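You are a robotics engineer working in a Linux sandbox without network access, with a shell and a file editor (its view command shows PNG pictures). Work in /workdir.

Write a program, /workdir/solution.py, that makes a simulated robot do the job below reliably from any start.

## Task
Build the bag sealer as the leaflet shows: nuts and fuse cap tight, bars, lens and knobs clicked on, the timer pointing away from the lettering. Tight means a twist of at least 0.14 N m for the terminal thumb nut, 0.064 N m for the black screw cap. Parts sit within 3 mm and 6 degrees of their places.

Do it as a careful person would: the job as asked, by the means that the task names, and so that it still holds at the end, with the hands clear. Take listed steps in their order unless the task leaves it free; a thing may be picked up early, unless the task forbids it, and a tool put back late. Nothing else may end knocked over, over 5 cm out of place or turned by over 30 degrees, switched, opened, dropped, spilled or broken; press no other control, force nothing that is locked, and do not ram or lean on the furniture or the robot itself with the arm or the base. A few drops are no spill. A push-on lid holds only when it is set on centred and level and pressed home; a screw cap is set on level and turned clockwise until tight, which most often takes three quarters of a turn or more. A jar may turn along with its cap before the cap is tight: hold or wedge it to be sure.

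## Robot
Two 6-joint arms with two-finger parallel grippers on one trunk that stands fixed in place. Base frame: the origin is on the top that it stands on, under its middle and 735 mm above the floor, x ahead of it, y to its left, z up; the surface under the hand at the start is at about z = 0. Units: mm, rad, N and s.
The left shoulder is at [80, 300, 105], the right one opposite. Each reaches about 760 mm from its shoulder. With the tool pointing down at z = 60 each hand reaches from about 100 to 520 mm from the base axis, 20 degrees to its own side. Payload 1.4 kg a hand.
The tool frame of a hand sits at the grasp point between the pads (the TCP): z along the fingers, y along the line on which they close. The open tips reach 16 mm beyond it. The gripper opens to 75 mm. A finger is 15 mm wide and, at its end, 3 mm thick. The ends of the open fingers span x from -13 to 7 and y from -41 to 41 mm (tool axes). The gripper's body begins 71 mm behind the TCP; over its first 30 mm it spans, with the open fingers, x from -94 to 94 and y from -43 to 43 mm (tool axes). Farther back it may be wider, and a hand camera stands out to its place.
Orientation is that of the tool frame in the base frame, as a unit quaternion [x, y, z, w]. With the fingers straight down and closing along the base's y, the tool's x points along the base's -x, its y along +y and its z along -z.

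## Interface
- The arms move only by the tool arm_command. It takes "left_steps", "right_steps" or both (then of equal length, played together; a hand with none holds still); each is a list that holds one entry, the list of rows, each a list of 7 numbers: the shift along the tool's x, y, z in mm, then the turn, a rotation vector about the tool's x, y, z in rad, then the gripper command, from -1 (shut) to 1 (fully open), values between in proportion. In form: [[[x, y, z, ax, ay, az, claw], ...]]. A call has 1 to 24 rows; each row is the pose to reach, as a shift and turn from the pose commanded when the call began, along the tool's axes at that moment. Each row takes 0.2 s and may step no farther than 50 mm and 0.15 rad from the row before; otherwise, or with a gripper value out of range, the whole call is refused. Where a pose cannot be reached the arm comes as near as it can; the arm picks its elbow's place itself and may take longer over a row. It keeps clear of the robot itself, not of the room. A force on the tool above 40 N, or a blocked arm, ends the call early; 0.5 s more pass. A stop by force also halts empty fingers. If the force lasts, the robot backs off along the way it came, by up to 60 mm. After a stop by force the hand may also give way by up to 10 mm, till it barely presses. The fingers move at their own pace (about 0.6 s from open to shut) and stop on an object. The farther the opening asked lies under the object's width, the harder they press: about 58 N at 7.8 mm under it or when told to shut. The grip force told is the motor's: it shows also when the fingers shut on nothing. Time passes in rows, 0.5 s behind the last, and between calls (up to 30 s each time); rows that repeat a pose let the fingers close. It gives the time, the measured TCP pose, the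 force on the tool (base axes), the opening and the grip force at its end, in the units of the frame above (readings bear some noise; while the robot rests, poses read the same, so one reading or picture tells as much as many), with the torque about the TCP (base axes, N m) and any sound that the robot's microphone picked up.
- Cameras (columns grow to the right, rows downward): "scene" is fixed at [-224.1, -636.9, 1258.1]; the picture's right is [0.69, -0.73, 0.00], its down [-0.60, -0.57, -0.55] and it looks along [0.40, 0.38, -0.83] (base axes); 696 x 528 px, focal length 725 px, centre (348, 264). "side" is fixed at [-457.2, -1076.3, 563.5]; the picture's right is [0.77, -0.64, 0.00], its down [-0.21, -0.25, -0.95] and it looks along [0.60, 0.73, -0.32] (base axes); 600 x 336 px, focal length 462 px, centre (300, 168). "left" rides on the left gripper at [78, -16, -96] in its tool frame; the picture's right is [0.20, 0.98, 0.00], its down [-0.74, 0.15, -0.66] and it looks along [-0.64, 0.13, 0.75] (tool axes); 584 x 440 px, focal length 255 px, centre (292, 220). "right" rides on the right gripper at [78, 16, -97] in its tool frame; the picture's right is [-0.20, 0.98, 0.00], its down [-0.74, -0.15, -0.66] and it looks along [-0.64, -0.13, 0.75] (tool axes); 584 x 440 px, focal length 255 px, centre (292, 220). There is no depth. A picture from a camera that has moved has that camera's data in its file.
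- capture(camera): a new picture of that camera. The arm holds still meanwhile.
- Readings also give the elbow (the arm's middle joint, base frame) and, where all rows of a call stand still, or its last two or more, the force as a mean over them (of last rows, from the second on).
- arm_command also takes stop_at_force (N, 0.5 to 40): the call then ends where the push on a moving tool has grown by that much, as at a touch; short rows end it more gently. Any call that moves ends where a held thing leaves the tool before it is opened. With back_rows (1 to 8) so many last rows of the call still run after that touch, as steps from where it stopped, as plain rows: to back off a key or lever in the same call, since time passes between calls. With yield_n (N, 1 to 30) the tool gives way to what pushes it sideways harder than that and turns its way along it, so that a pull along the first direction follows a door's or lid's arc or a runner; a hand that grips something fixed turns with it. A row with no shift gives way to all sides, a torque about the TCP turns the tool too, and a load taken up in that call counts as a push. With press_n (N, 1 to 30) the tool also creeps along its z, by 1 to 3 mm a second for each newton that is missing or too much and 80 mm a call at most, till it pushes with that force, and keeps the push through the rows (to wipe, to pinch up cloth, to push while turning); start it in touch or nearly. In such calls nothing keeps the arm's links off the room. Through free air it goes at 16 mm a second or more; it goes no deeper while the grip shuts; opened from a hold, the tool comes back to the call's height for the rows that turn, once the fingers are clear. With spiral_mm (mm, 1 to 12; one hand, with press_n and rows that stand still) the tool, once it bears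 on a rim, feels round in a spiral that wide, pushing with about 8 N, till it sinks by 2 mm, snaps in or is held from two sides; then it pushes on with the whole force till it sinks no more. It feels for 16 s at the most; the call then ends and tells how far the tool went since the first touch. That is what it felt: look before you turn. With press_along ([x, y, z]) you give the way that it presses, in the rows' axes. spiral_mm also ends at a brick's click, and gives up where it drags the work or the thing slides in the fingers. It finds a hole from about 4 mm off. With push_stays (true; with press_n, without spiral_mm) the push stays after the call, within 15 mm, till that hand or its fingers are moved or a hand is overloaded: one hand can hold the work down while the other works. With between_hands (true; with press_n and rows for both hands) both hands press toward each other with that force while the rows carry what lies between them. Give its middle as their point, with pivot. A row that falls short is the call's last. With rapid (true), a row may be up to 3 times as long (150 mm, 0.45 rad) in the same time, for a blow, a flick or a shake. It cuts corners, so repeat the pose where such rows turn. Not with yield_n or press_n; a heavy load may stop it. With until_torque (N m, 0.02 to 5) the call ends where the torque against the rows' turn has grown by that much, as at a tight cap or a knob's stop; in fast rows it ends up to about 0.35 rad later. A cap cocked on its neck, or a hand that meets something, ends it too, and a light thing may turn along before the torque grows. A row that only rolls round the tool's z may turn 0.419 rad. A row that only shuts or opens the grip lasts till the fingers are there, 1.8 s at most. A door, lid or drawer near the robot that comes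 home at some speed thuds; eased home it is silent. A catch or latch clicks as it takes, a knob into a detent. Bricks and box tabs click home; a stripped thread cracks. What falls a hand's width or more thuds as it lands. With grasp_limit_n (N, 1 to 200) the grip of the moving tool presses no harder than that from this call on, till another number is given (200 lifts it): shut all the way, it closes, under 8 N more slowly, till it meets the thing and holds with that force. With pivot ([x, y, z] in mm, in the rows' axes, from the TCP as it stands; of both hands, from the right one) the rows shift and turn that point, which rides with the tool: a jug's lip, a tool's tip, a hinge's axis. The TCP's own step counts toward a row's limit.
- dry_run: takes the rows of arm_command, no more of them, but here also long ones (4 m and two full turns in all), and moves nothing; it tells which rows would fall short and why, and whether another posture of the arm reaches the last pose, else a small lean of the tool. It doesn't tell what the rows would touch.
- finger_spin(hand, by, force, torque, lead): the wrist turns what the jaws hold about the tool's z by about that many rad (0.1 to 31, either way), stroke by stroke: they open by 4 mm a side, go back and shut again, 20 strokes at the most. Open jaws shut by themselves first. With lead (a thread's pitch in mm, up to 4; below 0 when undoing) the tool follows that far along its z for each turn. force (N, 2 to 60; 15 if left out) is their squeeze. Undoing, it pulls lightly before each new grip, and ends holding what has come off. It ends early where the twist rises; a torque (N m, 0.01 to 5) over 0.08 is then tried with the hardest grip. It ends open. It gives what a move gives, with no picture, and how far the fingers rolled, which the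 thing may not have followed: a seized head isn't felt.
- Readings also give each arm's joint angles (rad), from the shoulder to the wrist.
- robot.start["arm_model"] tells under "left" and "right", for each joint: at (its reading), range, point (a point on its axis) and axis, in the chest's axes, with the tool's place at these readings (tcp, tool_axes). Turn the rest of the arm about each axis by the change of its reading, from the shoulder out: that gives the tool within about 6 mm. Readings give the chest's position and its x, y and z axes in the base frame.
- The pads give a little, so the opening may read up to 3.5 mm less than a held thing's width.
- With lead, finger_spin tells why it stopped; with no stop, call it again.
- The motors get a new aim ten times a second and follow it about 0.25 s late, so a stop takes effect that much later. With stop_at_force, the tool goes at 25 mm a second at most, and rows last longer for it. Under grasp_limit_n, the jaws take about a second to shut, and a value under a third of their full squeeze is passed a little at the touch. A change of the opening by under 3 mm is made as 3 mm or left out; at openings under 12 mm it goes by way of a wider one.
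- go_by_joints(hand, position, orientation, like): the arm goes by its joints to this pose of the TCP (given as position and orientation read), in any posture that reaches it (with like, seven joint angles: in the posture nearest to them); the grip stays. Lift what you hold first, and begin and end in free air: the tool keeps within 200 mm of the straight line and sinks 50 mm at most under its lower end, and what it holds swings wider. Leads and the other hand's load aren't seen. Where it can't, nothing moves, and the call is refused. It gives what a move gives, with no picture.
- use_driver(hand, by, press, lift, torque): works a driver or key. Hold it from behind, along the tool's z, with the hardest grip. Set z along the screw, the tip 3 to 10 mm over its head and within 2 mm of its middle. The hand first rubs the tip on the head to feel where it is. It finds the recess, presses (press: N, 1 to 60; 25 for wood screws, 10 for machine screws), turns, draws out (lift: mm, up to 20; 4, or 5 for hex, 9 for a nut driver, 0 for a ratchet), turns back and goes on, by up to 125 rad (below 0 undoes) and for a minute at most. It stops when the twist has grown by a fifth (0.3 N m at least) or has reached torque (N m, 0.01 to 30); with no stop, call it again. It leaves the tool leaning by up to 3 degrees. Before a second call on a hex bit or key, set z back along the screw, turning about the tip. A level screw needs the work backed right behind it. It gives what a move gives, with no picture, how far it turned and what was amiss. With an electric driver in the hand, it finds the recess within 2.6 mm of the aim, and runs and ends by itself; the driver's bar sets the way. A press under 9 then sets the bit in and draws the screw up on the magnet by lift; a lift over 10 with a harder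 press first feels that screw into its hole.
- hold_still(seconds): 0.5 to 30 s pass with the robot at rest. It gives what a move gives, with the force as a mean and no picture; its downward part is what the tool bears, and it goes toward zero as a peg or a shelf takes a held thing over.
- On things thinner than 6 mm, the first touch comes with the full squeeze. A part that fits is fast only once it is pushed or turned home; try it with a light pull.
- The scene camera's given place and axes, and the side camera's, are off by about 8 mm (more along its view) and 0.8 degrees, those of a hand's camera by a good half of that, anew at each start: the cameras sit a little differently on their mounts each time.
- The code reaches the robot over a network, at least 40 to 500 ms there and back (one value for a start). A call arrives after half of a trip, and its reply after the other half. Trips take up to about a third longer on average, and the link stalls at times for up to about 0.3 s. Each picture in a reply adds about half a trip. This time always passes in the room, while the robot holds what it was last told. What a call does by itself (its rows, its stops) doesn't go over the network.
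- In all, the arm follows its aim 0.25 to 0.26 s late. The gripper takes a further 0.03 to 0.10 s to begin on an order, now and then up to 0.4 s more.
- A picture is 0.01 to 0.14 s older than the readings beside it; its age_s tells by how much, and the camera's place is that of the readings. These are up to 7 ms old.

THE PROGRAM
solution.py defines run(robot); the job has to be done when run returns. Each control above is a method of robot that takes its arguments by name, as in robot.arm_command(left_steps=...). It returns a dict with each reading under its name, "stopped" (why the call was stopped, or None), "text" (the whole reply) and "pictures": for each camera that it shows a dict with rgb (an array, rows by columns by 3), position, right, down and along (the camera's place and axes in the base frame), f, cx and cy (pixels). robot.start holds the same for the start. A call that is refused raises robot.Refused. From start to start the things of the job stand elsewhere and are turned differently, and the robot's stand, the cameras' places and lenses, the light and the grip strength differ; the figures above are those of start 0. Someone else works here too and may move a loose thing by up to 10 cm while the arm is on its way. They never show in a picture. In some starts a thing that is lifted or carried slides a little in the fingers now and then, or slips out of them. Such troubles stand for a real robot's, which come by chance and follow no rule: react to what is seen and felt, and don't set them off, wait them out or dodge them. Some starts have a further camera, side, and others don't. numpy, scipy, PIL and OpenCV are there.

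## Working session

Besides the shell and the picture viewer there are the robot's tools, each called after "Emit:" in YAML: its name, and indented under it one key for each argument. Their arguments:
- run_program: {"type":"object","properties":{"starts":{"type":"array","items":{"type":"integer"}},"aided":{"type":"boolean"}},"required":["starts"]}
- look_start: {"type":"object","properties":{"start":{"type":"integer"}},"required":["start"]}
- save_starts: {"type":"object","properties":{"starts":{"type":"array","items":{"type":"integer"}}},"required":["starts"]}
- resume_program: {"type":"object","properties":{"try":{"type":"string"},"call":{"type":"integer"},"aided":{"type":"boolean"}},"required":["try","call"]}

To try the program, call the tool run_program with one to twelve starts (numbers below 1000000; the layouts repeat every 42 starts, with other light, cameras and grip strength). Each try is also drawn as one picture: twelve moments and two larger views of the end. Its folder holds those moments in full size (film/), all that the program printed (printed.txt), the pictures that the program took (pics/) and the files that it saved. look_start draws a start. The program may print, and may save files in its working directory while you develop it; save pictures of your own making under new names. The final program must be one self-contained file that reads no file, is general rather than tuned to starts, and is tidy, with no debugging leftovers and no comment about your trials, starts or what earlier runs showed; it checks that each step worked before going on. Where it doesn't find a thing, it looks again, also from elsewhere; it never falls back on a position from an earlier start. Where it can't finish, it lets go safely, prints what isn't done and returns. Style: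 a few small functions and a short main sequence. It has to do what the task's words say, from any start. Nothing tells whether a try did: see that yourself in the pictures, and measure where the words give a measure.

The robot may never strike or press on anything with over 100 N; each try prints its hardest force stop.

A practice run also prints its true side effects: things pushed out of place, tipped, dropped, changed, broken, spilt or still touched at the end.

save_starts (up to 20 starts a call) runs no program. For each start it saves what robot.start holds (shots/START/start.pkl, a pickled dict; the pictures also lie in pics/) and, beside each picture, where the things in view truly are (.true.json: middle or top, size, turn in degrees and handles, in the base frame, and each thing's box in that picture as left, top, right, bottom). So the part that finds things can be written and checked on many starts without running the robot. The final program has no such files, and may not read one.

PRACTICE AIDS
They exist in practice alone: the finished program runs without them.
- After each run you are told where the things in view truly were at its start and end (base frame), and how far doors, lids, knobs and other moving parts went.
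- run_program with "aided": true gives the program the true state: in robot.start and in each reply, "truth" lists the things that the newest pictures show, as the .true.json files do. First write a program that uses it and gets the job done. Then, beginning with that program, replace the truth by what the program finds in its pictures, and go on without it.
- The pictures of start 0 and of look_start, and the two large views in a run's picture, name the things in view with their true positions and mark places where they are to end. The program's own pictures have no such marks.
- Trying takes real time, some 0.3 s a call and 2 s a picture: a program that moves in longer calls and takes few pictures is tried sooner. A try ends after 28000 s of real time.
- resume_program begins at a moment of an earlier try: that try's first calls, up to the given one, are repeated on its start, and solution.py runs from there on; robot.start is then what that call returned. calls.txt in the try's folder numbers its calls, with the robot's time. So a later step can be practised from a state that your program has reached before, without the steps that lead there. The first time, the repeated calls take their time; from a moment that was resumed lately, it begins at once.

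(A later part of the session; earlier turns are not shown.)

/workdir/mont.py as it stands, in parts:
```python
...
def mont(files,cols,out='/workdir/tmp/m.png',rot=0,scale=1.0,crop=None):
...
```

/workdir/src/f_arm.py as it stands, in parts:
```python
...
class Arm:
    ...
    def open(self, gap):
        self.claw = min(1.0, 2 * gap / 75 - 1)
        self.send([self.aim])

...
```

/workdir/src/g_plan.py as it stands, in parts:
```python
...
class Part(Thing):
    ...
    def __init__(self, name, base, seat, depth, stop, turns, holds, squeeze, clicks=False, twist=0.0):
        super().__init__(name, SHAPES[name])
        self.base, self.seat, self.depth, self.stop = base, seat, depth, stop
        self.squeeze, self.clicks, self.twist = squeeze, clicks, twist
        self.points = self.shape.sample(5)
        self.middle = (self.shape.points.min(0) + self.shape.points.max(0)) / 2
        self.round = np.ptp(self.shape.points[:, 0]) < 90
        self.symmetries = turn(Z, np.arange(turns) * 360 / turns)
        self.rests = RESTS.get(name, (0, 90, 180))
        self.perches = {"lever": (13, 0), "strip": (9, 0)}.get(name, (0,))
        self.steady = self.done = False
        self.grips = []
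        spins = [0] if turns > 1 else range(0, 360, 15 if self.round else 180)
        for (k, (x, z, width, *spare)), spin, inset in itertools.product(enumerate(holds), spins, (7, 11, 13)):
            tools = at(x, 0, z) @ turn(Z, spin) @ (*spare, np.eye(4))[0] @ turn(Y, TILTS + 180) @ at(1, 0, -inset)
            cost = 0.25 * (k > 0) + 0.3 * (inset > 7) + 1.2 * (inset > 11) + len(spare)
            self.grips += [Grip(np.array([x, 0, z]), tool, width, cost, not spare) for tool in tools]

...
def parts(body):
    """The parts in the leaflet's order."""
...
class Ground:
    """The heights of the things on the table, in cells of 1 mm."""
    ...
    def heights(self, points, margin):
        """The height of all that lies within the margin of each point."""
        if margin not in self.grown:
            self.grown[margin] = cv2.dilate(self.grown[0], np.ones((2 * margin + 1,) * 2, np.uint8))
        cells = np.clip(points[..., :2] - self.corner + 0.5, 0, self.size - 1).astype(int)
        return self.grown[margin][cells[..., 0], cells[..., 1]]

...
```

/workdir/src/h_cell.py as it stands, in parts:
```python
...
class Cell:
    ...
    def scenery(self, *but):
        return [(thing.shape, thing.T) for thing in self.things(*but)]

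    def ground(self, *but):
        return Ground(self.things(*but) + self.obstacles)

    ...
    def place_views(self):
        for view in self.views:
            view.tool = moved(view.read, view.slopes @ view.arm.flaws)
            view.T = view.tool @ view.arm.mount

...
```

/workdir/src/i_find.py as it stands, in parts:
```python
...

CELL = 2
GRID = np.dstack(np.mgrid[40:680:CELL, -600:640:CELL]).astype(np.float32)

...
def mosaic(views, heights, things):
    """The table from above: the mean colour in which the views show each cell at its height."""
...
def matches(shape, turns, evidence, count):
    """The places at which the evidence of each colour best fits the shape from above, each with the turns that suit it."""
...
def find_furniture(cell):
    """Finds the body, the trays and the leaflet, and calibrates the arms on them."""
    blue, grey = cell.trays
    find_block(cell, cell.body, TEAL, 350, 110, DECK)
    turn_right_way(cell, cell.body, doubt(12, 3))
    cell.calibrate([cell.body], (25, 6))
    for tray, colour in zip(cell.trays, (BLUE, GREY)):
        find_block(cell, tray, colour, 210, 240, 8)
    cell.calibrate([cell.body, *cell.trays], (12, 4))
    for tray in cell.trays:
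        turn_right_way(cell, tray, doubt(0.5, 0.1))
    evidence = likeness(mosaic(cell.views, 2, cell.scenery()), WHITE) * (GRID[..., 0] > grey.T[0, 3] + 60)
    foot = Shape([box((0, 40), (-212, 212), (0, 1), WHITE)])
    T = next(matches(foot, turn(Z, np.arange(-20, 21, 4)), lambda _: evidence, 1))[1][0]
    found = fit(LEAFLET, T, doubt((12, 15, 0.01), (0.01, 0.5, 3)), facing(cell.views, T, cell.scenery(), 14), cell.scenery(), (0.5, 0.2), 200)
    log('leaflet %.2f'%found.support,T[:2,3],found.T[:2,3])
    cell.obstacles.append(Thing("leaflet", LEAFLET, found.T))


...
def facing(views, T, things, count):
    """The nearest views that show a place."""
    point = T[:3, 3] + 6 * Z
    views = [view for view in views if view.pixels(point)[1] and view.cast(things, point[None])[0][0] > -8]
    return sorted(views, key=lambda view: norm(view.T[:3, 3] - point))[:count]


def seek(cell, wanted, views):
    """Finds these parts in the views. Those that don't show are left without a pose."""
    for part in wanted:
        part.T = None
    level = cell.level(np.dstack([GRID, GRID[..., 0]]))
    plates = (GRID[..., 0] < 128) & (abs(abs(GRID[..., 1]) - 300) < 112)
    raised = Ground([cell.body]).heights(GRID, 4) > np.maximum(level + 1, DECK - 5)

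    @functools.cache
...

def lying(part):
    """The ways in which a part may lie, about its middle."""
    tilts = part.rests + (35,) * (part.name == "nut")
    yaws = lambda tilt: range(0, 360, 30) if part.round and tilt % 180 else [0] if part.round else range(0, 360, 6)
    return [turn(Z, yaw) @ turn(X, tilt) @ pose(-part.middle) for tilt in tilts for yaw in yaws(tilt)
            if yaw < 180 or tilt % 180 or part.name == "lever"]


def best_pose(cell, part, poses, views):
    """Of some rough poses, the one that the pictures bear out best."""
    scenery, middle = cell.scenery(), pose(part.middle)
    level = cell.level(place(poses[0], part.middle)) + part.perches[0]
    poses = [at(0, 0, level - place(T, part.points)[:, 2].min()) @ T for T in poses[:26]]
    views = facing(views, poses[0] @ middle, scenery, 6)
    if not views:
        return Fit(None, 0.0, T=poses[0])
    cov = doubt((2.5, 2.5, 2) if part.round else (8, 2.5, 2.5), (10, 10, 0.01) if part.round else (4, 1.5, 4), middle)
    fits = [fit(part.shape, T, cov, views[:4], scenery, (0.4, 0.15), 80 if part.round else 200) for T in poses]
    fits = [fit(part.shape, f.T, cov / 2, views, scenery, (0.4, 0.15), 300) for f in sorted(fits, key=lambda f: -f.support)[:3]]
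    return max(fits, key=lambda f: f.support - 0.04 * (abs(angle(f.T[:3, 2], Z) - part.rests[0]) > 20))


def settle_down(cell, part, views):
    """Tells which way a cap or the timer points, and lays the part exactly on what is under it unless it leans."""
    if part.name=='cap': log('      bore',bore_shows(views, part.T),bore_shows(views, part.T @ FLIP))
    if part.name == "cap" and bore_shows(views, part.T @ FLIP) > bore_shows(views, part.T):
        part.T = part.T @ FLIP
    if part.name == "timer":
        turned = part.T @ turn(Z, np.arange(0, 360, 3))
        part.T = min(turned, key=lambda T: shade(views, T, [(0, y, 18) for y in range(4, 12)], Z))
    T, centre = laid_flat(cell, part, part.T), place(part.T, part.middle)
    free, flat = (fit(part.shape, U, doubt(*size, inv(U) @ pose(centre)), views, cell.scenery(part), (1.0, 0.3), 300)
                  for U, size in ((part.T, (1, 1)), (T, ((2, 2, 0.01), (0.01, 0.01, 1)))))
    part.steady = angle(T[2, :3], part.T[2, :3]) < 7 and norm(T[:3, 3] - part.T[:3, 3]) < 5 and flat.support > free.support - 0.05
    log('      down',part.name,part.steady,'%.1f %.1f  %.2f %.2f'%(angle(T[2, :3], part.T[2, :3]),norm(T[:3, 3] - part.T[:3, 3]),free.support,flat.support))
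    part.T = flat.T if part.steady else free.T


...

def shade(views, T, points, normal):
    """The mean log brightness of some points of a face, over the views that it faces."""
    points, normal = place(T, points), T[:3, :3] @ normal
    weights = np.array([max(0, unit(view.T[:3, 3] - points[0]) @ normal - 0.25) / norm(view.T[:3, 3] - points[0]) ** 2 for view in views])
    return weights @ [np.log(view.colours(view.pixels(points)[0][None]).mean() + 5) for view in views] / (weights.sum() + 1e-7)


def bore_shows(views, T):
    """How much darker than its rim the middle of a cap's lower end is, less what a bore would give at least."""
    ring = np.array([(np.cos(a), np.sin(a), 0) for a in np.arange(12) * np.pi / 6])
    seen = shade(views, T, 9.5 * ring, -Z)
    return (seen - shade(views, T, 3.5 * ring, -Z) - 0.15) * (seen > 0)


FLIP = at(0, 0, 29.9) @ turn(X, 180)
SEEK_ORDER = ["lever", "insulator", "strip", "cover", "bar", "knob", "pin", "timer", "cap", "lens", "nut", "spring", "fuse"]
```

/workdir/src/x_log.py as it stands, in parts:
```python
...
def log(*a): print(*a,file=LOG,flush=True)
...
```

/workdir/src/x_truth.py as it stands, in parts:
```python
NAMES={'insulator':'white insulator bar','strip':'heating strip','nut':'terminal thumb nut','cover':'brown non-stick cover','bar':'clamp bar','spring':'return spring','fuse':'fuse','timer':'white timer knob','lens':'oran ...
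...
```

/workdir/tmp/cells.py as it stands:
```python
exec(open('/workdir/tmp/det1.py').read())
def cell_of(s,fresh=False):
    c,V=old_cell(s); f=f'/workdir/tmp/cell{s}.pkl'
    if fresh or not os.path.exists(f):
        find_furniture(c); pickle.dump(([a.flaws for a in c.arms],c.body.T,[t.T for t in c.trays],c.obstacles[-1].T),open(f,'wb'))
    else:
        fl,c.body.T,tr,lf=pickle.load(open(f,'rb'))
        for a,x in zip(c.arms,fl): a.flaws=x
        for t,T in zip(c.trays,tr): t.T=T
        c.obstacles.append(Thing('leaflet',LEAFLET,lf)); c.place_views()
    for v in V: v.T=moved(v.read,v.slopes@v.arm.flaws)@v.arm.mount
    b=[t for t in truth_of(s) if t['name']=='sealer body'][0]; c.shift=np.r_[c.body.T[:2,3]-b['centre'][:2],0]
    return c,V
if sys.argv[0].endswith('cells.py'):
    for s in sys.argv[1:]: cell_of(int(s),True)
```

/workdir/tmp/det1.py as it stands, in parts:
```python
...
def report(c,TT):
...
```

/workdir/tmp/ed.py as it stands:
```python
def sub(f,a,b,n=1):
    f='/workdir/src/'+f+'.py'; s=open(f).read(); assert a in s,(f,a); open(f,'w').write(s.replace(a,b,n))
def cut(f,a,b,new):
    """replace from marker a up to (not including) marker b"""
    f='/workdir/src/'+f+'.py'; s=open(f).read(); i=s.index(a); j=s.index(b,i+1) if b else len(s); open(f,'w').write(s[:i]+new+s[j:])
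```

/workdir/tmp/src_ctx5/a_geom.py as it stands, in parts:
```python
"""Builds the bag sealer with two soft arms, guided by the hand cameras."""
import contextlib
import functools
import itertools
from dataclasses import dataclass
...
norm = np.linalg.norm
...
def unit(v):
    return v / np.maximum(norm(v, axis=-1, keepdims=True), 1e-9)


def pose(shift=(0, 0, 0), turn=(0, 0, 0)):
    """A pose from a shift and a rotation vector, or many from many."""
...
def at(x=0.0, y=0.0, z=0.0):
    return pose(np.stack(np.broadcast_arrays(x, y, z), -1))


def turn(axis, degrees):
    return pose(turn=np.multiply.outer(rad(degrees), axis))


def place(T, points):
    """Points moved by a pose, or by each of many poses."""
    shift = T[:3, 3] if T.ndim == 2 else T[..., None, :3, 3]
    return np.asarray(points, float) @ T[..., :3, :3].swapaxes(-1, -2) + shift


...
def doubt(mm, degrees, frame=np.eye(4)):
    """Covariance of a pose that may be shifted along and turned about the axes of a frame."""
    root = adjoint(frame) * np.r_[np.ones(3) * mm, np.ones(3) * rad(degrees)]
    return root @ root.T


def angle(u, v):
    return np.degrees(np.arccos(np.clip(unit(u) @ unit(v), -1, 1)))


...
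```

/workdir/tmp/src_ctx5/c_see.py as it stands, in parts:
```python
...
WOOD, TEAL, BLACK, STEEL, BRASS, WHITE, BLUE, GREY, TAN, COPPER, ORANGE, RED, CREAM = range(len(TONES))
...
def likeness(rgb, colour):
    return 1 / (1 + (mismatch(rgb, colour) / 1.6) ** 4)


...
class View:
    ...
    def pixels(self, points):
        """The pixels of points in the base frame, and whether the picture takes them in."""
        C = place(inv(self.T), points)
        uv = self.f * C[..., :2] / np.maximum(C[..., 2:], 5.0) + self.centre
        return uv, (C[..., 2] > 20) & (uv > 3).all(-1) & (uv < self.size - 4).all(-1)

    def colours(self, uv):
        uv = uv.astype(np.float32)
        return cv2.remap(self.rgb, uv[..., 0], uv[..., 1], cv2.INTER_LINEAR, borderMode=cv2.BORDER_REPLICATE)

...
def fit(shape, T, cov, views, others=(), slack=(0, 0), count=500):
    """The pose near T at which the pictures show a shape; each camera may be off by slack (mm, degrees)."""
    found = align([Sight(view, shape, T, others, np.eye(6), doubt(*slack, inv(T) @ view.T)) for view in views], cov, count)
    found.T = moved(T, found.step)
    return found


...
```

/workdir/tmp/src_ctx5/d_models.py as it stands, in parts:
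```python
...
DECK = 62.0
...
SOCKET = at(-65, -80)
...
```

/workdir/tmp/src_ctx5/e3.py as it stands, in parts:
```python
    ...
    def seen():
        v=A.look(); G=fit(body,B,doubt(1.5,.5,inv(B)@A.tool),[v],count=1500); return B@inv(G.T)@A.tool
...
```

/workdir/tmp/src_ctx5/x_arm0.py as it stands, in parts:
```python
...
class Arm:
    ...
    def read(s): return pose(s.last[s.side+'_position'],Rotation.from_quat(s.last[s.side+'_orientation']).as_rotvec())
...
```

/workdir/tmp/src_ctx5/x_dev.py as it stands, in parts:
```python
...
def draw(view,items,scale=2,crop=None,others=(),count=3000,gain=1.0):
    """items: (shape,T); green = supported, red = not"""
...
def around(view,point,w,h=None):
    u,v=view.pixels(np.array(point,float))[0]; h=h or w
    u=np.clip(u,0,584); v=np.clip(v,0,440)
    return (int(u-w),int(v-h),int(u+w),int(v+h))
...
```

View /workdir/tmp/m.png

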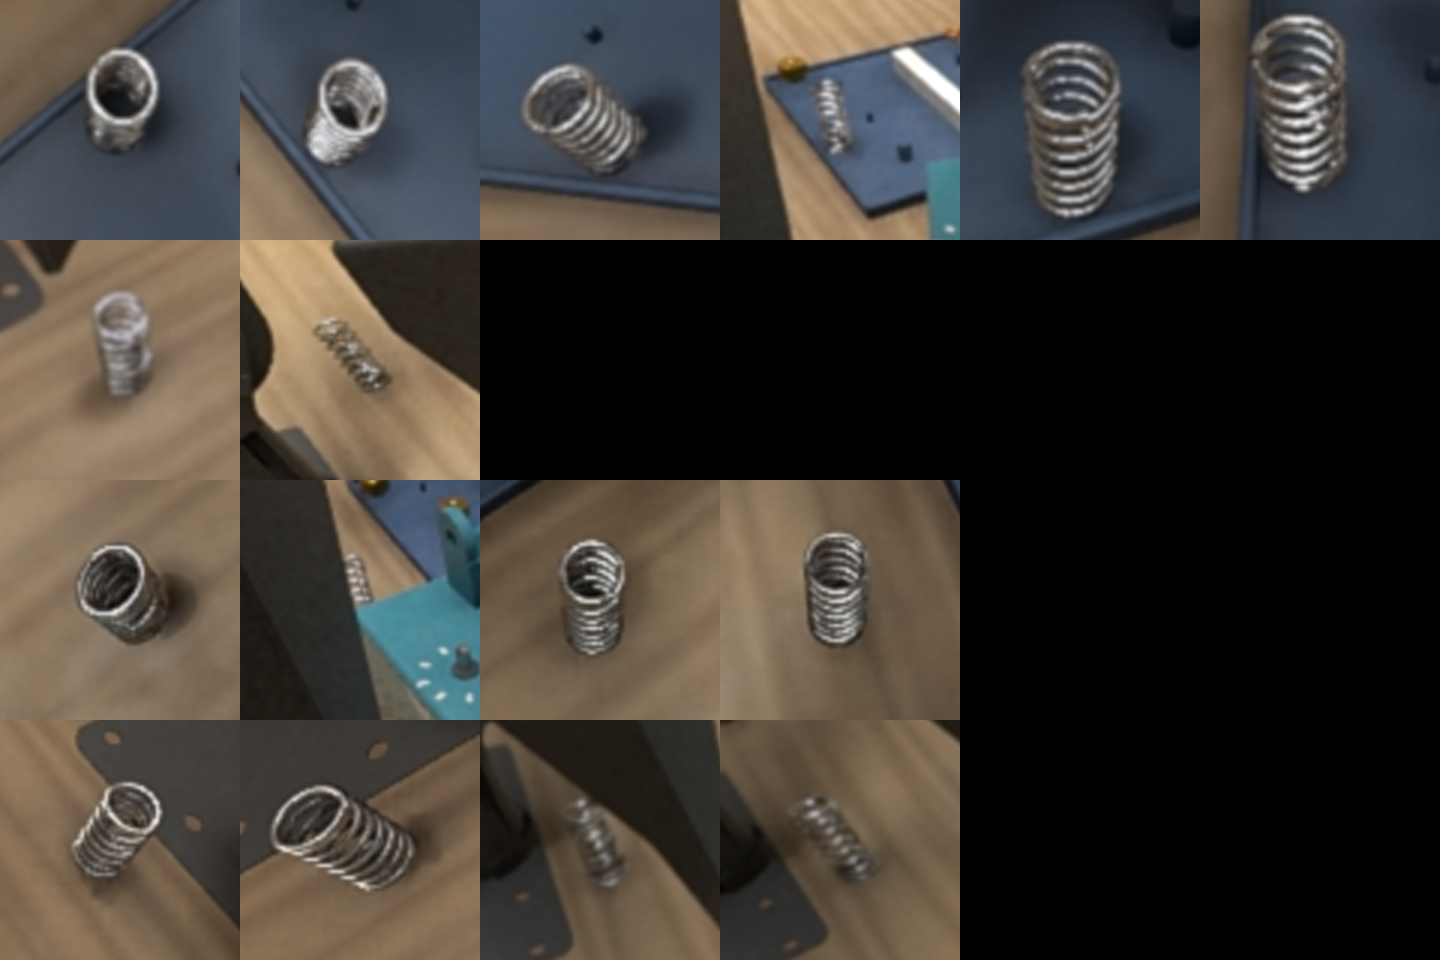

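```bash
cd /workdir; cat > tmp/sp2.py <<'E'
exec(open('/workdir/tmp/cells.py').read())
for s in map(int,sys.argv[1:]):
    c,V=cell_of(s); t=[t for t in truth_of(s) if t['name']=='return spring'][0]; m=np.array(t['centre'])+c.shift; p=c.parts[7]
    F=best_pose(c,p,[at(*m[:2])@pose(-p.middle)],c.views); print('TRUE',s,m,'%.2f'%F.support,np.array(F.supports),place(F.T,p.middle)-m,'%.0f'%angle(F.T[:3,2],Z))
    seek(c,[p],c.views)
E
(python3 tmp/sp2.py 1 2 3 7 > tmp/o1.txt 2>&1 & python3 tmp/sp2.py 9 10 12 16 > tmp/o2.txt 2>&1; wait); cat tmp/o1.txt tmp/o2.txt | cut -c1-150 | head -50
cat > tmp/one.py <<'E'
exec(open('/workdir/tmp/cells.py').read())
for a in sys.argv[1:]:
    s,n=a.split(':'); c,V=cell_of(int(s)); print(a,[(np.array(t['centre'])+c.shift,t['tilt']) for t in truth_of(int(s)) if t['name']==NAMES[n]]); seek(c,[p for p in c.parts if p.name==n],c.views)
E
python3 tmp/one.py 3:insulator 2:bar 10:lens
```

```text
TRUE 1 [246.05 379.24  27.  ] 0.71 [0.66 0.66 0.68 0.64 0.61] [-2.3   3.22 -1.2 ] 2
    spring 0.80 1 0.45 [ 396.66 -221.77   21.01] 26
    spring 0.75 2 0.08 [  66.33 -178.45    7.33] 90
    spring 0.74 1 0.45 [ 443.86 -219.5    24.33] 29
    spring 0.65 10 0.27 [ 429.89 -319.1    11.54] 83
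      down spring False 29.4 10.1  0.51 0.34
TRUE 2 [270.09 234.31  27.  ] 0.78 [0.67 0.72 0.75 0.71 0.72] [ 1.94  0.38 -1.2 ] 1
    spring 0.84 1 0.38 [ 371.25 -333.17   14.31] 25
    spring 0.82 1 0.47 [ 414.58 -323.94   24.13] 25
    spring 0.61 8 0.28 [ 489.03 -408.9    25.38] 72
    spring 0.58 4 0.44 [ 447.08 -305.29    8.51] 83
      down spring False 24.9 8.6  0.51 0.28
TRUE 3 [142.02 407.9   21.  ] 0.69 [0.69 0.61] [-0.8   3.56  0.87] 2
    spring 0.67 1 0.46 [ 456.13 -168.1    24.25] 29
    spring 0.63 10 0.26 [ 429.88 -275.06   15.23] 100
    spring 0.61 3 0.36 [ 293.44 -190.83   27.45] 10
    spring 0.56 2 0.15 [494.73 -91.04   8.66] 90
      down spring False 28.6 9.8  0.47 0.37
TRUE 7 [208.47 351.78  21.  ] 0.70 [0.7] [-1.89  2.55 -1.7 ] 11
    spring 0.84 1 0.37 [ 402.05 -182.89   20.45] 25
    spring 0.76 1 0.49 [ 448.67 -185.45   24.35] 28
    spring 0.73 2 0.20 [  74.69 -183.79   17.74] 85
    spring 0.64 12 0.26 [ 431.5  -282.19   12.69] 80
      down spring False 27.8 9.6  0.51 0.36
TRUE 9 [195.16 321.39  21.  ] 0.73 [0.7 0.6] [-0.69  1.28 -0.59] 7
    spring 0.79 1 0.40 [ 447.67 -221.91   23.48] 25
    spring 0.79 1 0.47 [ 401.4  -225.07   19.92] 24
    spring 0.66 2 0.23 [  65.96 -181.32   20.51] 90
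    spring 0.64 10 0.26 [ 431.13 -325.64   21.57] 110
      down spring False 24.5 9.5  0.50 0.28
TRUE 10 [207.   227.67  21.  ] 0.73 [0.68 0.71 0.63] [ 4.49  0.32 -0.03] 4
    spring 0.79 1 0.55 [ 412.88 -319.98   27.16] 27
    spring 0.78 1 0.41 [ 243.92 -341.21   22.68] 13
    spring 0.63 10 0.30 [ 426.94 -408.59   13.33] 100
    spring 0.57 1 0.35 [ 316.85 -270.8    22.39] 22
      down spring False 27.3 10.0  0.58 0.35
TRUE 12 [200.65 315.43  21.  ] 0.70 [0.69 0.64] [ 1.78  2.09 -1.73] 1
    spring 0.80 1 0.42 [ 419.76 -186.63   21.06] 24
    spring 0.75 1 0.38 [ 233.13 -242.52   10.22] 25
    spring 0.73 1 0.34 [ 368.79 -186.55   21.26] 18
    spring 0.61 3 0.25 [  57.3  -184.22   19.98] 91
      down spring False 24.1 9.0  0.45 0.26
TRUE 16 [113.94 245.79  21.  ] 0.61 [0.57 0.55 0.56 0.61] [-1.09 -1.69 -2.11] 4
    spring 0.83 1 0.43 [ 442.54 -237.35   19.62] 25
    spring 0.81 1 0.43 [ 394.84 -247.92   20.2 ] 24
    spring 0.78 3 0.42 [ 281.03 -291.82   19.06] 16
    spring 0.67 4 0.21 [ 70.89 180.82  18.75] 91
      down spring False 25.1 9.8  0.44 0.32
3:insulator [(array([346.02, 436.9 ,  14.  ]), 0)]
    insulator 0.38 3 0.43 [ 471.21 -166.73   17.22] 118
    insulator 0.37 3 0.45 [ 459.15 -164.41    4.06] 8
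    insulator 0.36 15 0.27 [680.47 -87.06   5.33] 93
    insulator 0.35 7 0.57 [506.99  14.13  24.32] 79
      down insulator False 11.1 15.9  0.58 0.22
2:bar [(array([ 416.09, -321.69,   21.  ]), 0), (array([ 369.09, -324.69,   13.  ]), 98)]
    bar 0.60 9 0.65 [ 414.67 -323.47   21.13] 0
      down bar True 0.2 0.1  0.69 0.66
    bar 0.57 58 0.38 [ 481.64 -413.51    4.11] 65
    bar 0.55 17 0.73 [ 373.74 -328.72    5.01] 10
      down bar False 10.2 16.0  0.74 0.36
10:lens [(array([ 350.  , -496.33,    8.  ]), 180)]
    lens 0.77 14 0.77 [ 345.34 -500.44   10.98] 2
      down lens True 2.1 2.7  0.77 0.77
```

```bash
cd /workdir; cat > tmp/sp3.py <<'E'
exec(open('/workdir/tmp/cells.py').read())
import copy
ims=[]
def tex(v):
    g=np.log(v.rgb[...,2]+15); e=cv2.GaussianBlur(abs(g-cv2.GaussianBlur(g,(0,0),2)),(0,0),2); w=copy.copy(v); w.rgb=np.dstack([e*2000]*3); return w
for s in map(int,sys.argv[1:]):
    c,V=cell_of(s); th=[(c.body.shape,c.body.T)]
    A=mosaic(c.views,13,th); Bm=mosaic([tex(v) for v in c.views],28,th)
    ims+=[np.clip(x,0,255).astype(np.uint8)[::-1,::-1] for x in (A,Bm)]
mont(ims,2)
E
python3 tmp/sp3.py 3 9 16
```

```text
(no output)
```

View /workdir/tmp/m.png

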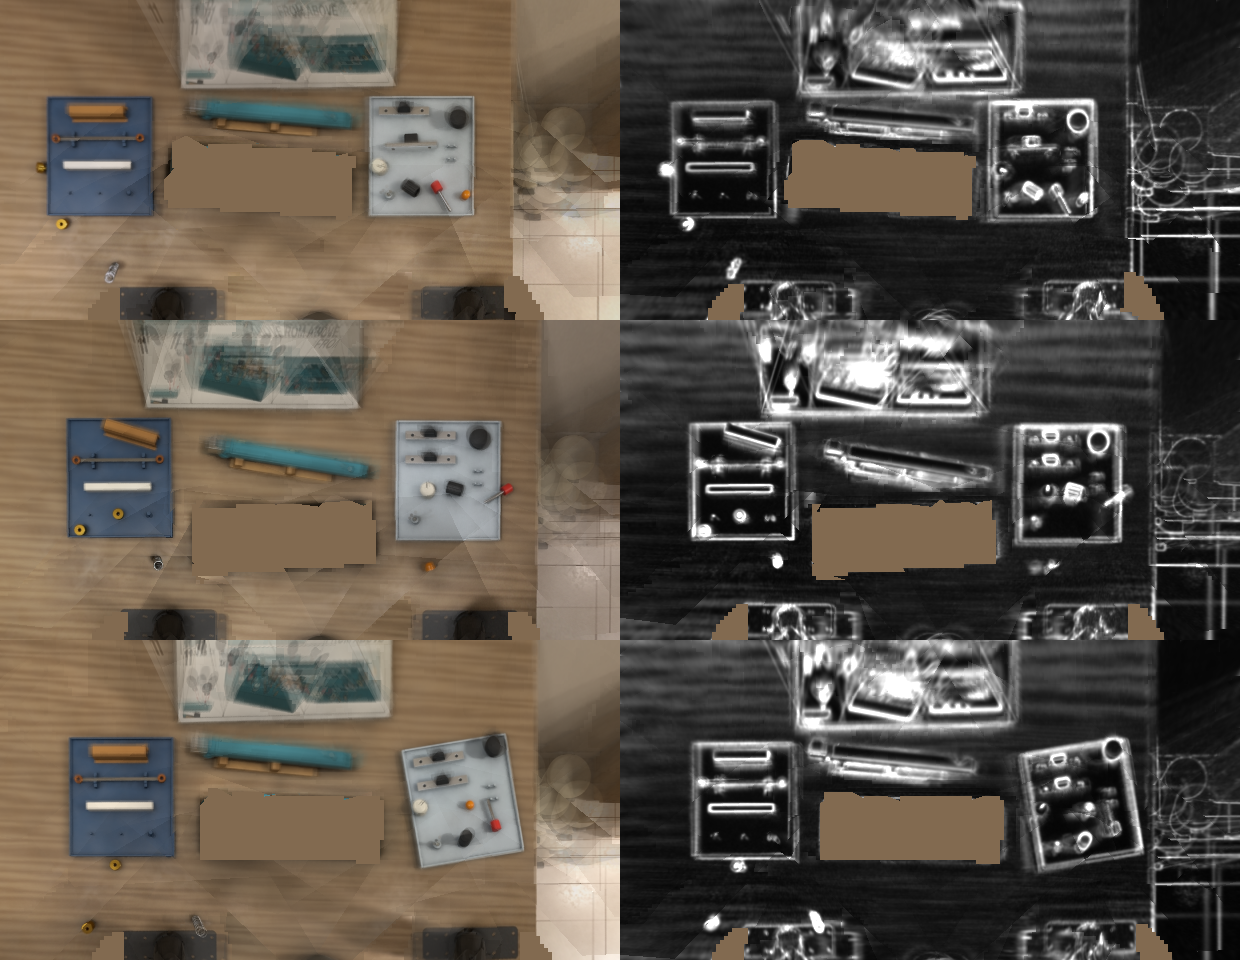

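```bash
cd /workdir; cat > tmp/sp4.py <<'E'
exec(open('/workdir/tmp/cells.py').read())
ims=[]
for n,S in (('lens',(10,9,1)),('cap',(1,2,3,7,9,12))):
  for s in S:
    c,V=cell_of(s); t=[t for t in truth_of(s) if t['name']==NAMES[n]][0]; m=np.array(t['centre'])+c.shift
    W=facing(c.views,pose(m),[],2)+[v for v in V if v.tag==NAMES[n]]
    for v in W: ims.append(draw(v,[],3,around(v,m,30),gain=1+(n=='cap')))
    ims+=[ims[-1]*0]*(4-len(W))
mont(ims,8)
E
python3 tmp/sp4.py
```

```text
(no output)
```

View /workdir/tmp/m.png

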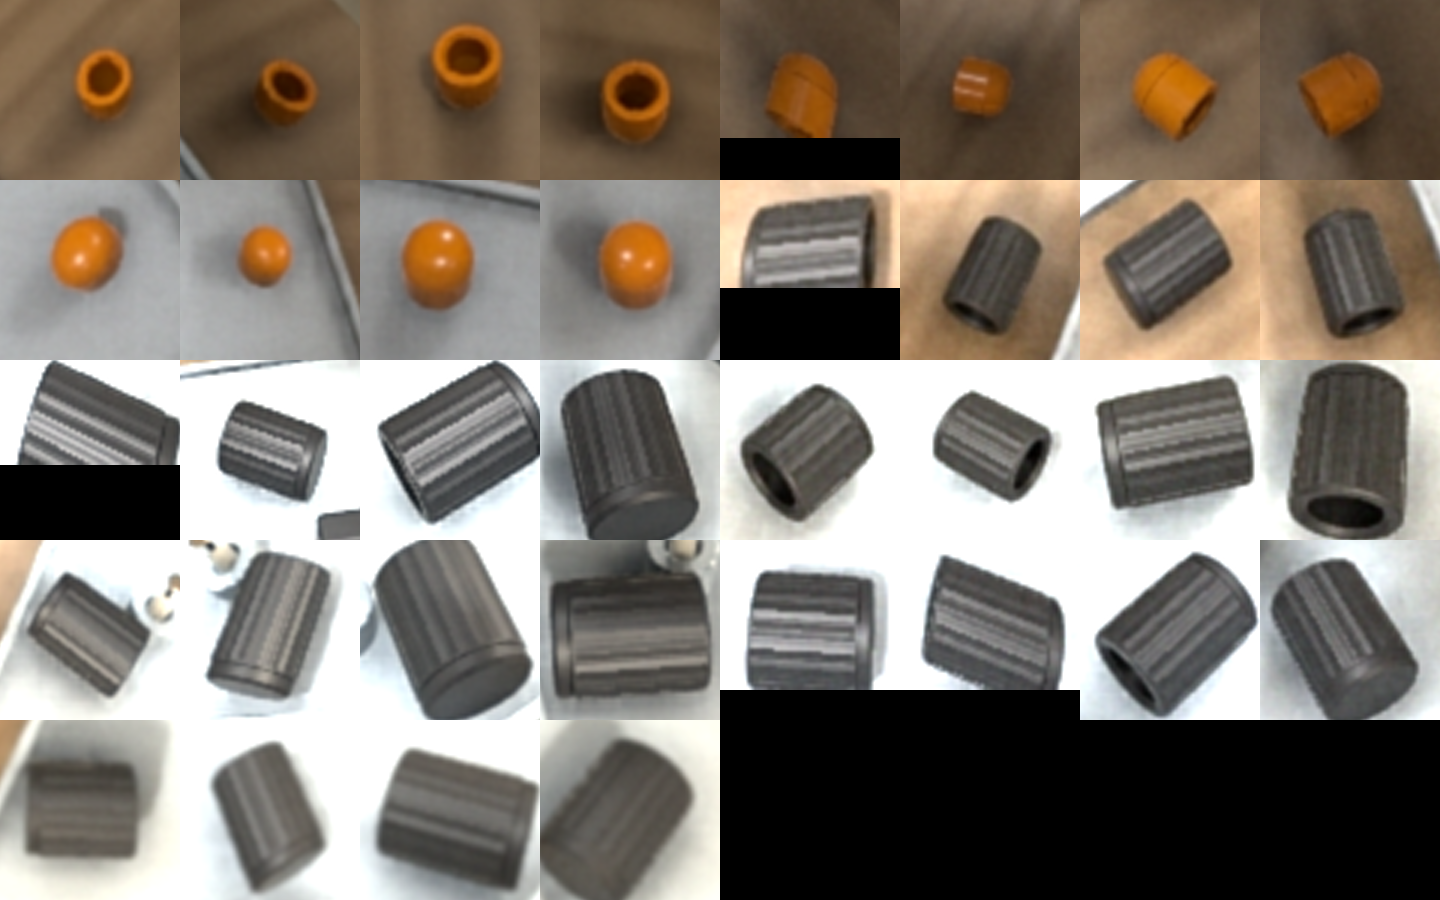

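```bash
cd /workdir; python3 - <<'E'
exec(open('/workdir/tmp/ed.py').read())
cut('i_find','def seek(','def lying(','''def sparkle(view):
    """A view that shows how much fine detail there is at each pixel."""
    blue, view = np.log(view.rgb[..., 2:].repeat(3, 2) + 15), copy.copy(view)
    view.rgb = cv2.GaussianBlur(abs(blue - cv2.GaussianBlur(blue, (0, 0), 2)), (0, 0), 2)
    return view


def still_there(cell, part, views):
    """Whether the views show a part about where it was last seen."""
    views = [] if part.T is None else facing(views, part.T @ pose(part.middle), cell.scenery(part), 6)
    found = views and fit(part.shape, part.T, doubt(2, 3, pose(part.middle)), views, cell.scenery(part), (0.4, 0.15), 300)
    if found: log('    still',part.name,'%.2f'%found.support)
    part.T = found.T if found and found.support > part.sure else None
    return part.T is not None


def seek(cell, wanted, views):
    """Finds these parts in the views. Those that don't show are left without a pose."""
    cells = np.dstack([GRID, GRID[..., 0]])
    level, body = cell.level(cells), [(cell.body.shape, cell.body.T)]
    raised = Ground([cell.body]).heights(GRID, 4) > np.maximum(level + 1, DECK - 5)
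    backdrops = {WOOD: 1, TEAL: level > 6, BLACK: (GRID[..., 0] < 128) & (abs(abs(GRID[..., 1]) - 300) < 112),
                 **{colour: Ground([tray]).heights(GRID, 12) > 0 for colour, tray in zip((BLUE, GREY), cell.trays)}}
    layer = functools.cache(lambda height: mosaic(views, np.maximum(level - 6, 0) + height, body))

    @functools.cache
    def evidence(height, colour):
        if not height:
            detail = mosaic([sparkle(view) for view in views], np.maximum(level - 6, 0) + 20, body)[..., 0]
            return np.float32(np.minimum(detail / 0.15, 1) * (detail < 1) * ~raised)
        plain = [where * likeness(layer(height), tone) for tone, where in backdrops.items()]
        return np.float32((1 - np.max(plain, 0)) * likeness(layer(height), colour) * ~raised)

    for part in sorted([part for part in wanted if not still_there(cell, part, views)], key=lambda part: list(SEEK_AT).index(part.name)):
        free, best = cell.ground(cell.body, *cell.trays).heights(GRID, 4) == 0, part.sure
        for score, poses in matches(part.shape, lying(part), lambda colour: evidence(SEEK_AT[part.name], colour) * free, 6):
            found = best_pose(cell, part, poses, views)
            log('   ',part.name,'%.2f'%score,len(poses),'%.2f'%found.support,place(found.T,part.middle),'%.0f'%angle(found.T[:3,2],Z))
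            if found.support > best:
                best, part.T = found.support, found.T
            if best > part.sure + 0.15:
                break
    for part in wanted:
        if part.T is not None:
            settle_down(cell, part, facing(views, part.T @ pose(part.middle), cell.scenery(part), 6) or views[:1])
        if part.name == "lever" and cell.rest.T is None:
            cell.rest.T = part.T


''')
cut('i_find','''    return max(fits, key=lambda f: f.support - 0.04''','    if part.name == "timer":','''    for found in fits:
        sunk = cell.level(place(found.T, part.middle)) - place(found.T, part.points)[:, 2].min()
        found.support -= 0.03 * (max(sunk - 5, 0) + (abs(angle(found.T[:3, 2], Z) - part.rests[0]) > 20))
    return max(fits, key=lambda found: found.support)


def settle_down(cell, part, views):
    """Tells which way a part points, and lays it exactly on what is under it unless it leans."""
    turn_round(part, views)
''')
cut('i_find','def shade(',None,'''def shade(views, T, points, normal):
    """The mean log brightness of some points of a face, over the views that it faces."""
    points, normal = place(T, points), T[:3, :3] @ normal
    weights = np.array([max(0, unit(view.T[:3, 3] - points[0]) @ normal - 0.25) / norm(view.T[:3, 3] - points[0]) ** 2 for view in views])
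    return weights @ [np.log(view.colours(view.pixels(points)[0][None])[..., 0].mean() + 5) for view in views] / (weights.sum() + 1e-7)


def turn_round(part, views):
    """Turns the pose of a part with a bore end over end if the dark middle shows at the other end. True if it does so."""
    if part.name not in RIMS:
        return False
    ring = RIMS[part.name] * turn(Z, np.arange(0, 360, 30))[:, :3, 0]
    poses = part.T, part.T @ pose(2 * part.middle) @ turn(X, 180)
    rims, middles = (np.array([shade(views, T, size * ring, -Z) for T in poses]) for size in (1, 0.35))
    dark = (rims - middles - 0.15) * (rims > 0)
    log('      bore',part.name,dark*100)
    part.T = poses[int(dark[1] > dark[0] + 0.05)]
    return part.T is poses[1]
''')
sub('i_find','CELL = 2\n','''RIMS = {"cap": 9.5, "lens": 6.4, "timer": 7}
# the order of the search, and the height at which each part shows best from above; 0: by its glitter, not its colour
SEEK_AT = {"lever": 30, "insulator": 13, "strip": 13, "cover": 13, "bar": 13, "knob": 30, "pin": 13, "timer": 13,
           "cap": 13, "lens": 13, "nut": 13, "spring": 0, "fuse": 0}
CELL = 2
''')
sub('a_geom','import contextlib\n','import contextlib\nimport copy\n')
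sub('g_plan','''        self.steady = self.done = False
''','''        self.steady, self.done, self.sure = False, False, 0.33 if name == "fuse" else 0.45
''')
sub('i_find','''    cell.obstacles.append(''','''    next(part for part in cell.parts if part.name == "fuse").T = grey.T @ SOCKET @ at(0, 0, 6)
    cell.obstacles.append(''')
s=open('tmp/cells.py').read().replace("c.place_views()\n","c.place_views(); c.parts[8].T=c.trays[1].T@SOCKET@at(0,0,6)\n"); open('tmp/cells.py','w').write(s)
E
cat > tmp/det2.py <<'E'
exec(open('/workdir/tmp/cells.py').read())
for s in map(int,sys.argv[1:]):
    c,V=cell_of(s); t1=time.time(); print('START',s); seek(c,c.parts,c.views); print('TIME',s,time.time()-t1); report(c,truth_of(s))
    for p in c.parts:
        if p.name in RIMS and p.T is not None:
            W=[v for v in V if v.tag==NAMES[p.name]]; F=fit(p.shape,p.T,doubt(2,2,pose(p.middle)),W,c.scenery(p),(1,.3)); p.T=F.T; print('CLOSE',turn_round(p,W),np.array(F.supports))
E
(python3 tmp/det2.py 1 2 3 7 > tmp/o1.txt 2>&1 & python3 tmp/det2.py 9 10 12 16 > tmp/o2.txt 2>&1; wait); cat tmp/o1.txt tmp/o2.txt | grep -E "^(RES|TIME|Trace|[A-Za-z]*Error|    still|    spring|    fuse|      down.*False)" | cut -c1-150 | head -90; cat tmp/o1.txt tmp/o2.txt | grep -E "bore|CLOSE" | tr -s ' ' | paste - - - - - - - - - | cut -c1-300
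```

```text
    still fuse 0.57
    spring 0.57 3 0.37 [ 460.64 -224.58   13.95] 84
    spring 0.53 11 0.72 [244.03 383.01  25.5 ] 3
      down bar False 0.3 0.1  0.69 0.61
      down bar False 0.5 0.4  0.71 0.63
      down cap False 90.3 1.7  0.70 0.69
      down pin False 90.8 2.8  0.64 0.56
TIME 1 37.40652060508728
    still fuse 0.62
    spring 0.59 1 0.26 [ 344.84 -248.53   18.11] 8
    spring 0.54 3 0.24 [659.61 198.91  25.22] 8
    spring 0.54 1 0.20 [ 493.52 -380.84   21.74] 40
    spring 0.54 1 0.34 [495.72 351.69  23.24] 40
    spring 0.54 1 0.16 [ 490.22 -449.01   21.93] 37
    spring 0.53 5 0.77 [272.02 234.67  25.71] 0
      down nut False 25.3 3.6  0.73 0.58
      down cap False 89.8 0.3  0.77 0.78
      down pin False 90.0 0.5  0.75 0.75
TIME 2 40.501545667648315
RES insulator NOT FOUND [[343.0, 285.0, 14.0]]
    still fuse 0.61
    spring 0.64 3 0.25 [ 470.49 -169.48   23.57] 18
    spring 0.56 3 0.48 [ 474.49 -187.61   14.95] 88
    spring 0.53 2 0.41 [130.25 416.98   4.99] 105
    spring 0.53 3 0.55 [ 475.83 -147.82   12.35] 92
    spring 0.48 3 0.40 [ 473.85 -206.04   15.85] 79
    spring 0.48 3 0.37 [422.45 103.57  13.1 ] 94
      down nut False 42.1 5.2  0.61 0.50
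      down spring False 90.0 1.4  0.52 0.56
      down cap False 89.9 2.3  0.73 0.72
      down pin False 90.0 1.6  0.66 0.66
TIME 3 42.660770893096924
RES spring [ 333.25 -555.31   -8.99] tilt 92/0 dyaw 44
RES timer [-0.91 -0.48  0.12] tilt 0/0 dyaw 9
    still fuse 0.52
    spring 0.64 7 0.68 [203.98 355.05  18.09] 15
      down nut False 24.7 4.3  0.75 0.58
      down bar False 0.4 0.1  0.72 0.60
      down bar False 0.2 0.4  0.71 0.61
      down spring False 15.0 5.4  0.71 0.37
      down cap False 90.0 0.7  0.72 0.70
TIME 7 38.69282674789429
RES spring [-4.61  3.27 -3.15] tilt 15/0 dyaw 32
RES pin NOT FOUND [[346.0, -247.0, 15.0]]
    still fuse 0.59
    spring 0.70 5 0.71 [191.17 322.23  18.96] 15
      down bar False 0.1 0.2  0.68 0.59
      down bar False 0.3 0.2  0.68 0.60
      down spring False 15.3 5.4  0.70 0.66
      down lens False 89.9 0.1  0.64 0.67
      down cap False 90.1 1.3  0.76 0.75
      down pin False 89.7 2.7  0.65 0.52
TIME 9 35.936254262924194
RES spring [-4.11  0.77 -2.08] tilt 16/0 dyaw 178
    still fuse 0.54
    spring 0.63 1 0.73 [211.48 227.95  20.92] 4
      down nut False 26.1 4.0  0.70 0.51
      down pin False 90.0 1.8  0.63 0.63
TIME 10 34.94850540161133
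RES nut [ 7.1  -0.31 -0.16] tilt 26/28 dyaw -107
RES lens [-4.04 -5.14  0.28] tilt 0/180 dyaw -57
    still fuse 0.44
    spring 0.61 5 0.70 [202.38 317.53  19.28] 1
      down nut False 90.0 1.5  0.63 0.61
      down bar False 0.3 1.0  0.65 0.55
      down bar False 0.4 0.7  0.58 0.52
      down timer False 6.0 1.7  0.64 0.57
      down cap False 90.0 1.7  0.69 0.68
      down knob False 0.9 5.1  0.67 0.66
TIME 12 38.75535821914673
RES timer [-0.85 -1.26 -0.87] tilt 6/0 dyaw 9
RES cap [-1.65 -0.99 -2.51] tilt 90/90 dyaw -90
RES pin NOT FOUND [[337.0, -327.0, 15.0]]
RES knob [ 0.25 -2.65 -5.43] tilt 1/0 dyaw -23
    still fuse 0.58
    spring 0.70 2 0.27 [102.01 238.59   9.98] 61
    spring 0.52 3 0.21 [515.67 245.98  20.33] 11
    spring 0.51 1 0.34 [387.9  342.51  23.46] 18
    spring 0.49 5 0.24 [ 460.4  -239.54   11.48] 70
    spring 0.48 1 0.32 [390.66 442.35  21.  ] 25
    spring 0.48 5 0.35 [418.3   89.12  19.45] 28
      down bar False 0.4 0.2  0.66 0.56
TIME 16 41.8715763092041
RES spring NOT FOUND [[118.0, 243.0, 21.0]]
RES pin NOT FOUND [[329.0, -346.0, 15.0]]
 bore timer [ -0. -15.09]	 bore lens [ -0. -31.56]	 bore cap [32.46 15.03]	 bore timer [ -0. -15.1]	CLOSE False [0.67 0.65]	 bore lens [ -0. -32.87]	CLOSE False [0.75 0.75]	 bore cap [-0. 23.43]	CLOSE True [0.7 0.66]
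 bore timer [-0. -9.92]	 bore lens [ -0. -38.93]	 bore cap [-0. 5.15]	 bore timer [-0. -7.49]	CLOSE False [0.7 0.66]	 bore lens [ -0. -37.48]	CLOSE False [0.7 0.7]	 bore cap [-15.41 -0. ]	CLOSE True [0.78 0.75]
 bore timer [ -0. -14.2]	 bore lens [ -0. -34.92]	 bore cap [57.87 24.73]	 bore timer [ -0. -11.59]	CLOSE False [0.73 0.66]	 bore lens [ -0. -39.16]	CLOSE False [0.74 0.75]	 bore cap [80.18 -0. ]	CLOSE False [0.79 0.68]
 bore timer [ -0. -14.96]	 bore lens [ -0. -31.95]	 bore cap [-5.47 -0. ]	 bore timer [ -0. -10.92]	CLOSE False [0.7 0.65]	 bore lens [ -0. -32.49]	CLOSE False [0.74 0.76]	 bore cap [ -0. -10.14]	CLOSE False [0.74 0.51]
 bore timer [ -0. -19.92]	 bore lens [-0. 5.36]	 bore cap [106.89 -3.59]	 bore timer [ -0. -18.32]	CLOSE False [0.68 0.66]	 bore lens [-0. -0.]	CLOSE False [0.7 0.69]	 bore cap [ -0. -12.9]	CLOSE False [0.78 0.7 ]
 bore timer [ -0. -11.52]	 bore lens [-0. -5.77]	 bore cap [ -0. -14.31]	 bore timer [ -0. -11.68]	CLOSE False [0.7 0.67]	 bore lens [-0. 21.5]	CLOSE True [0.73 0.74]	 bore cap [ -0. -12.96]	CLOSE False [0.76 0.65]
 bore timer [ -0. -11.32]	 bore lens [ -0. -30.3]	 bore cap [58.98 -0. ]	 bore timer [ -0. -13.01]	CLOSE False [0.64 0.61]	 bore lens [ -0. -31.8]	CLOSE False [0.71 0.72]	 bore cap [ -0. -13.41]	CLOSE False [0.76 0.51]
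 bore timer [ -0. -16.15]	 bore lens [ -0. -31.79]	 bore cap [-0. -5.09]	 bore timer [ -0. -13.86]	CLOSE False [0.73 0.73]	 bore lens [ -0. -31.6]	CLOSE False [0.71 0.71]	 bore cap [-0. -2.98]	CLOSE False [0.75 0.66]
```

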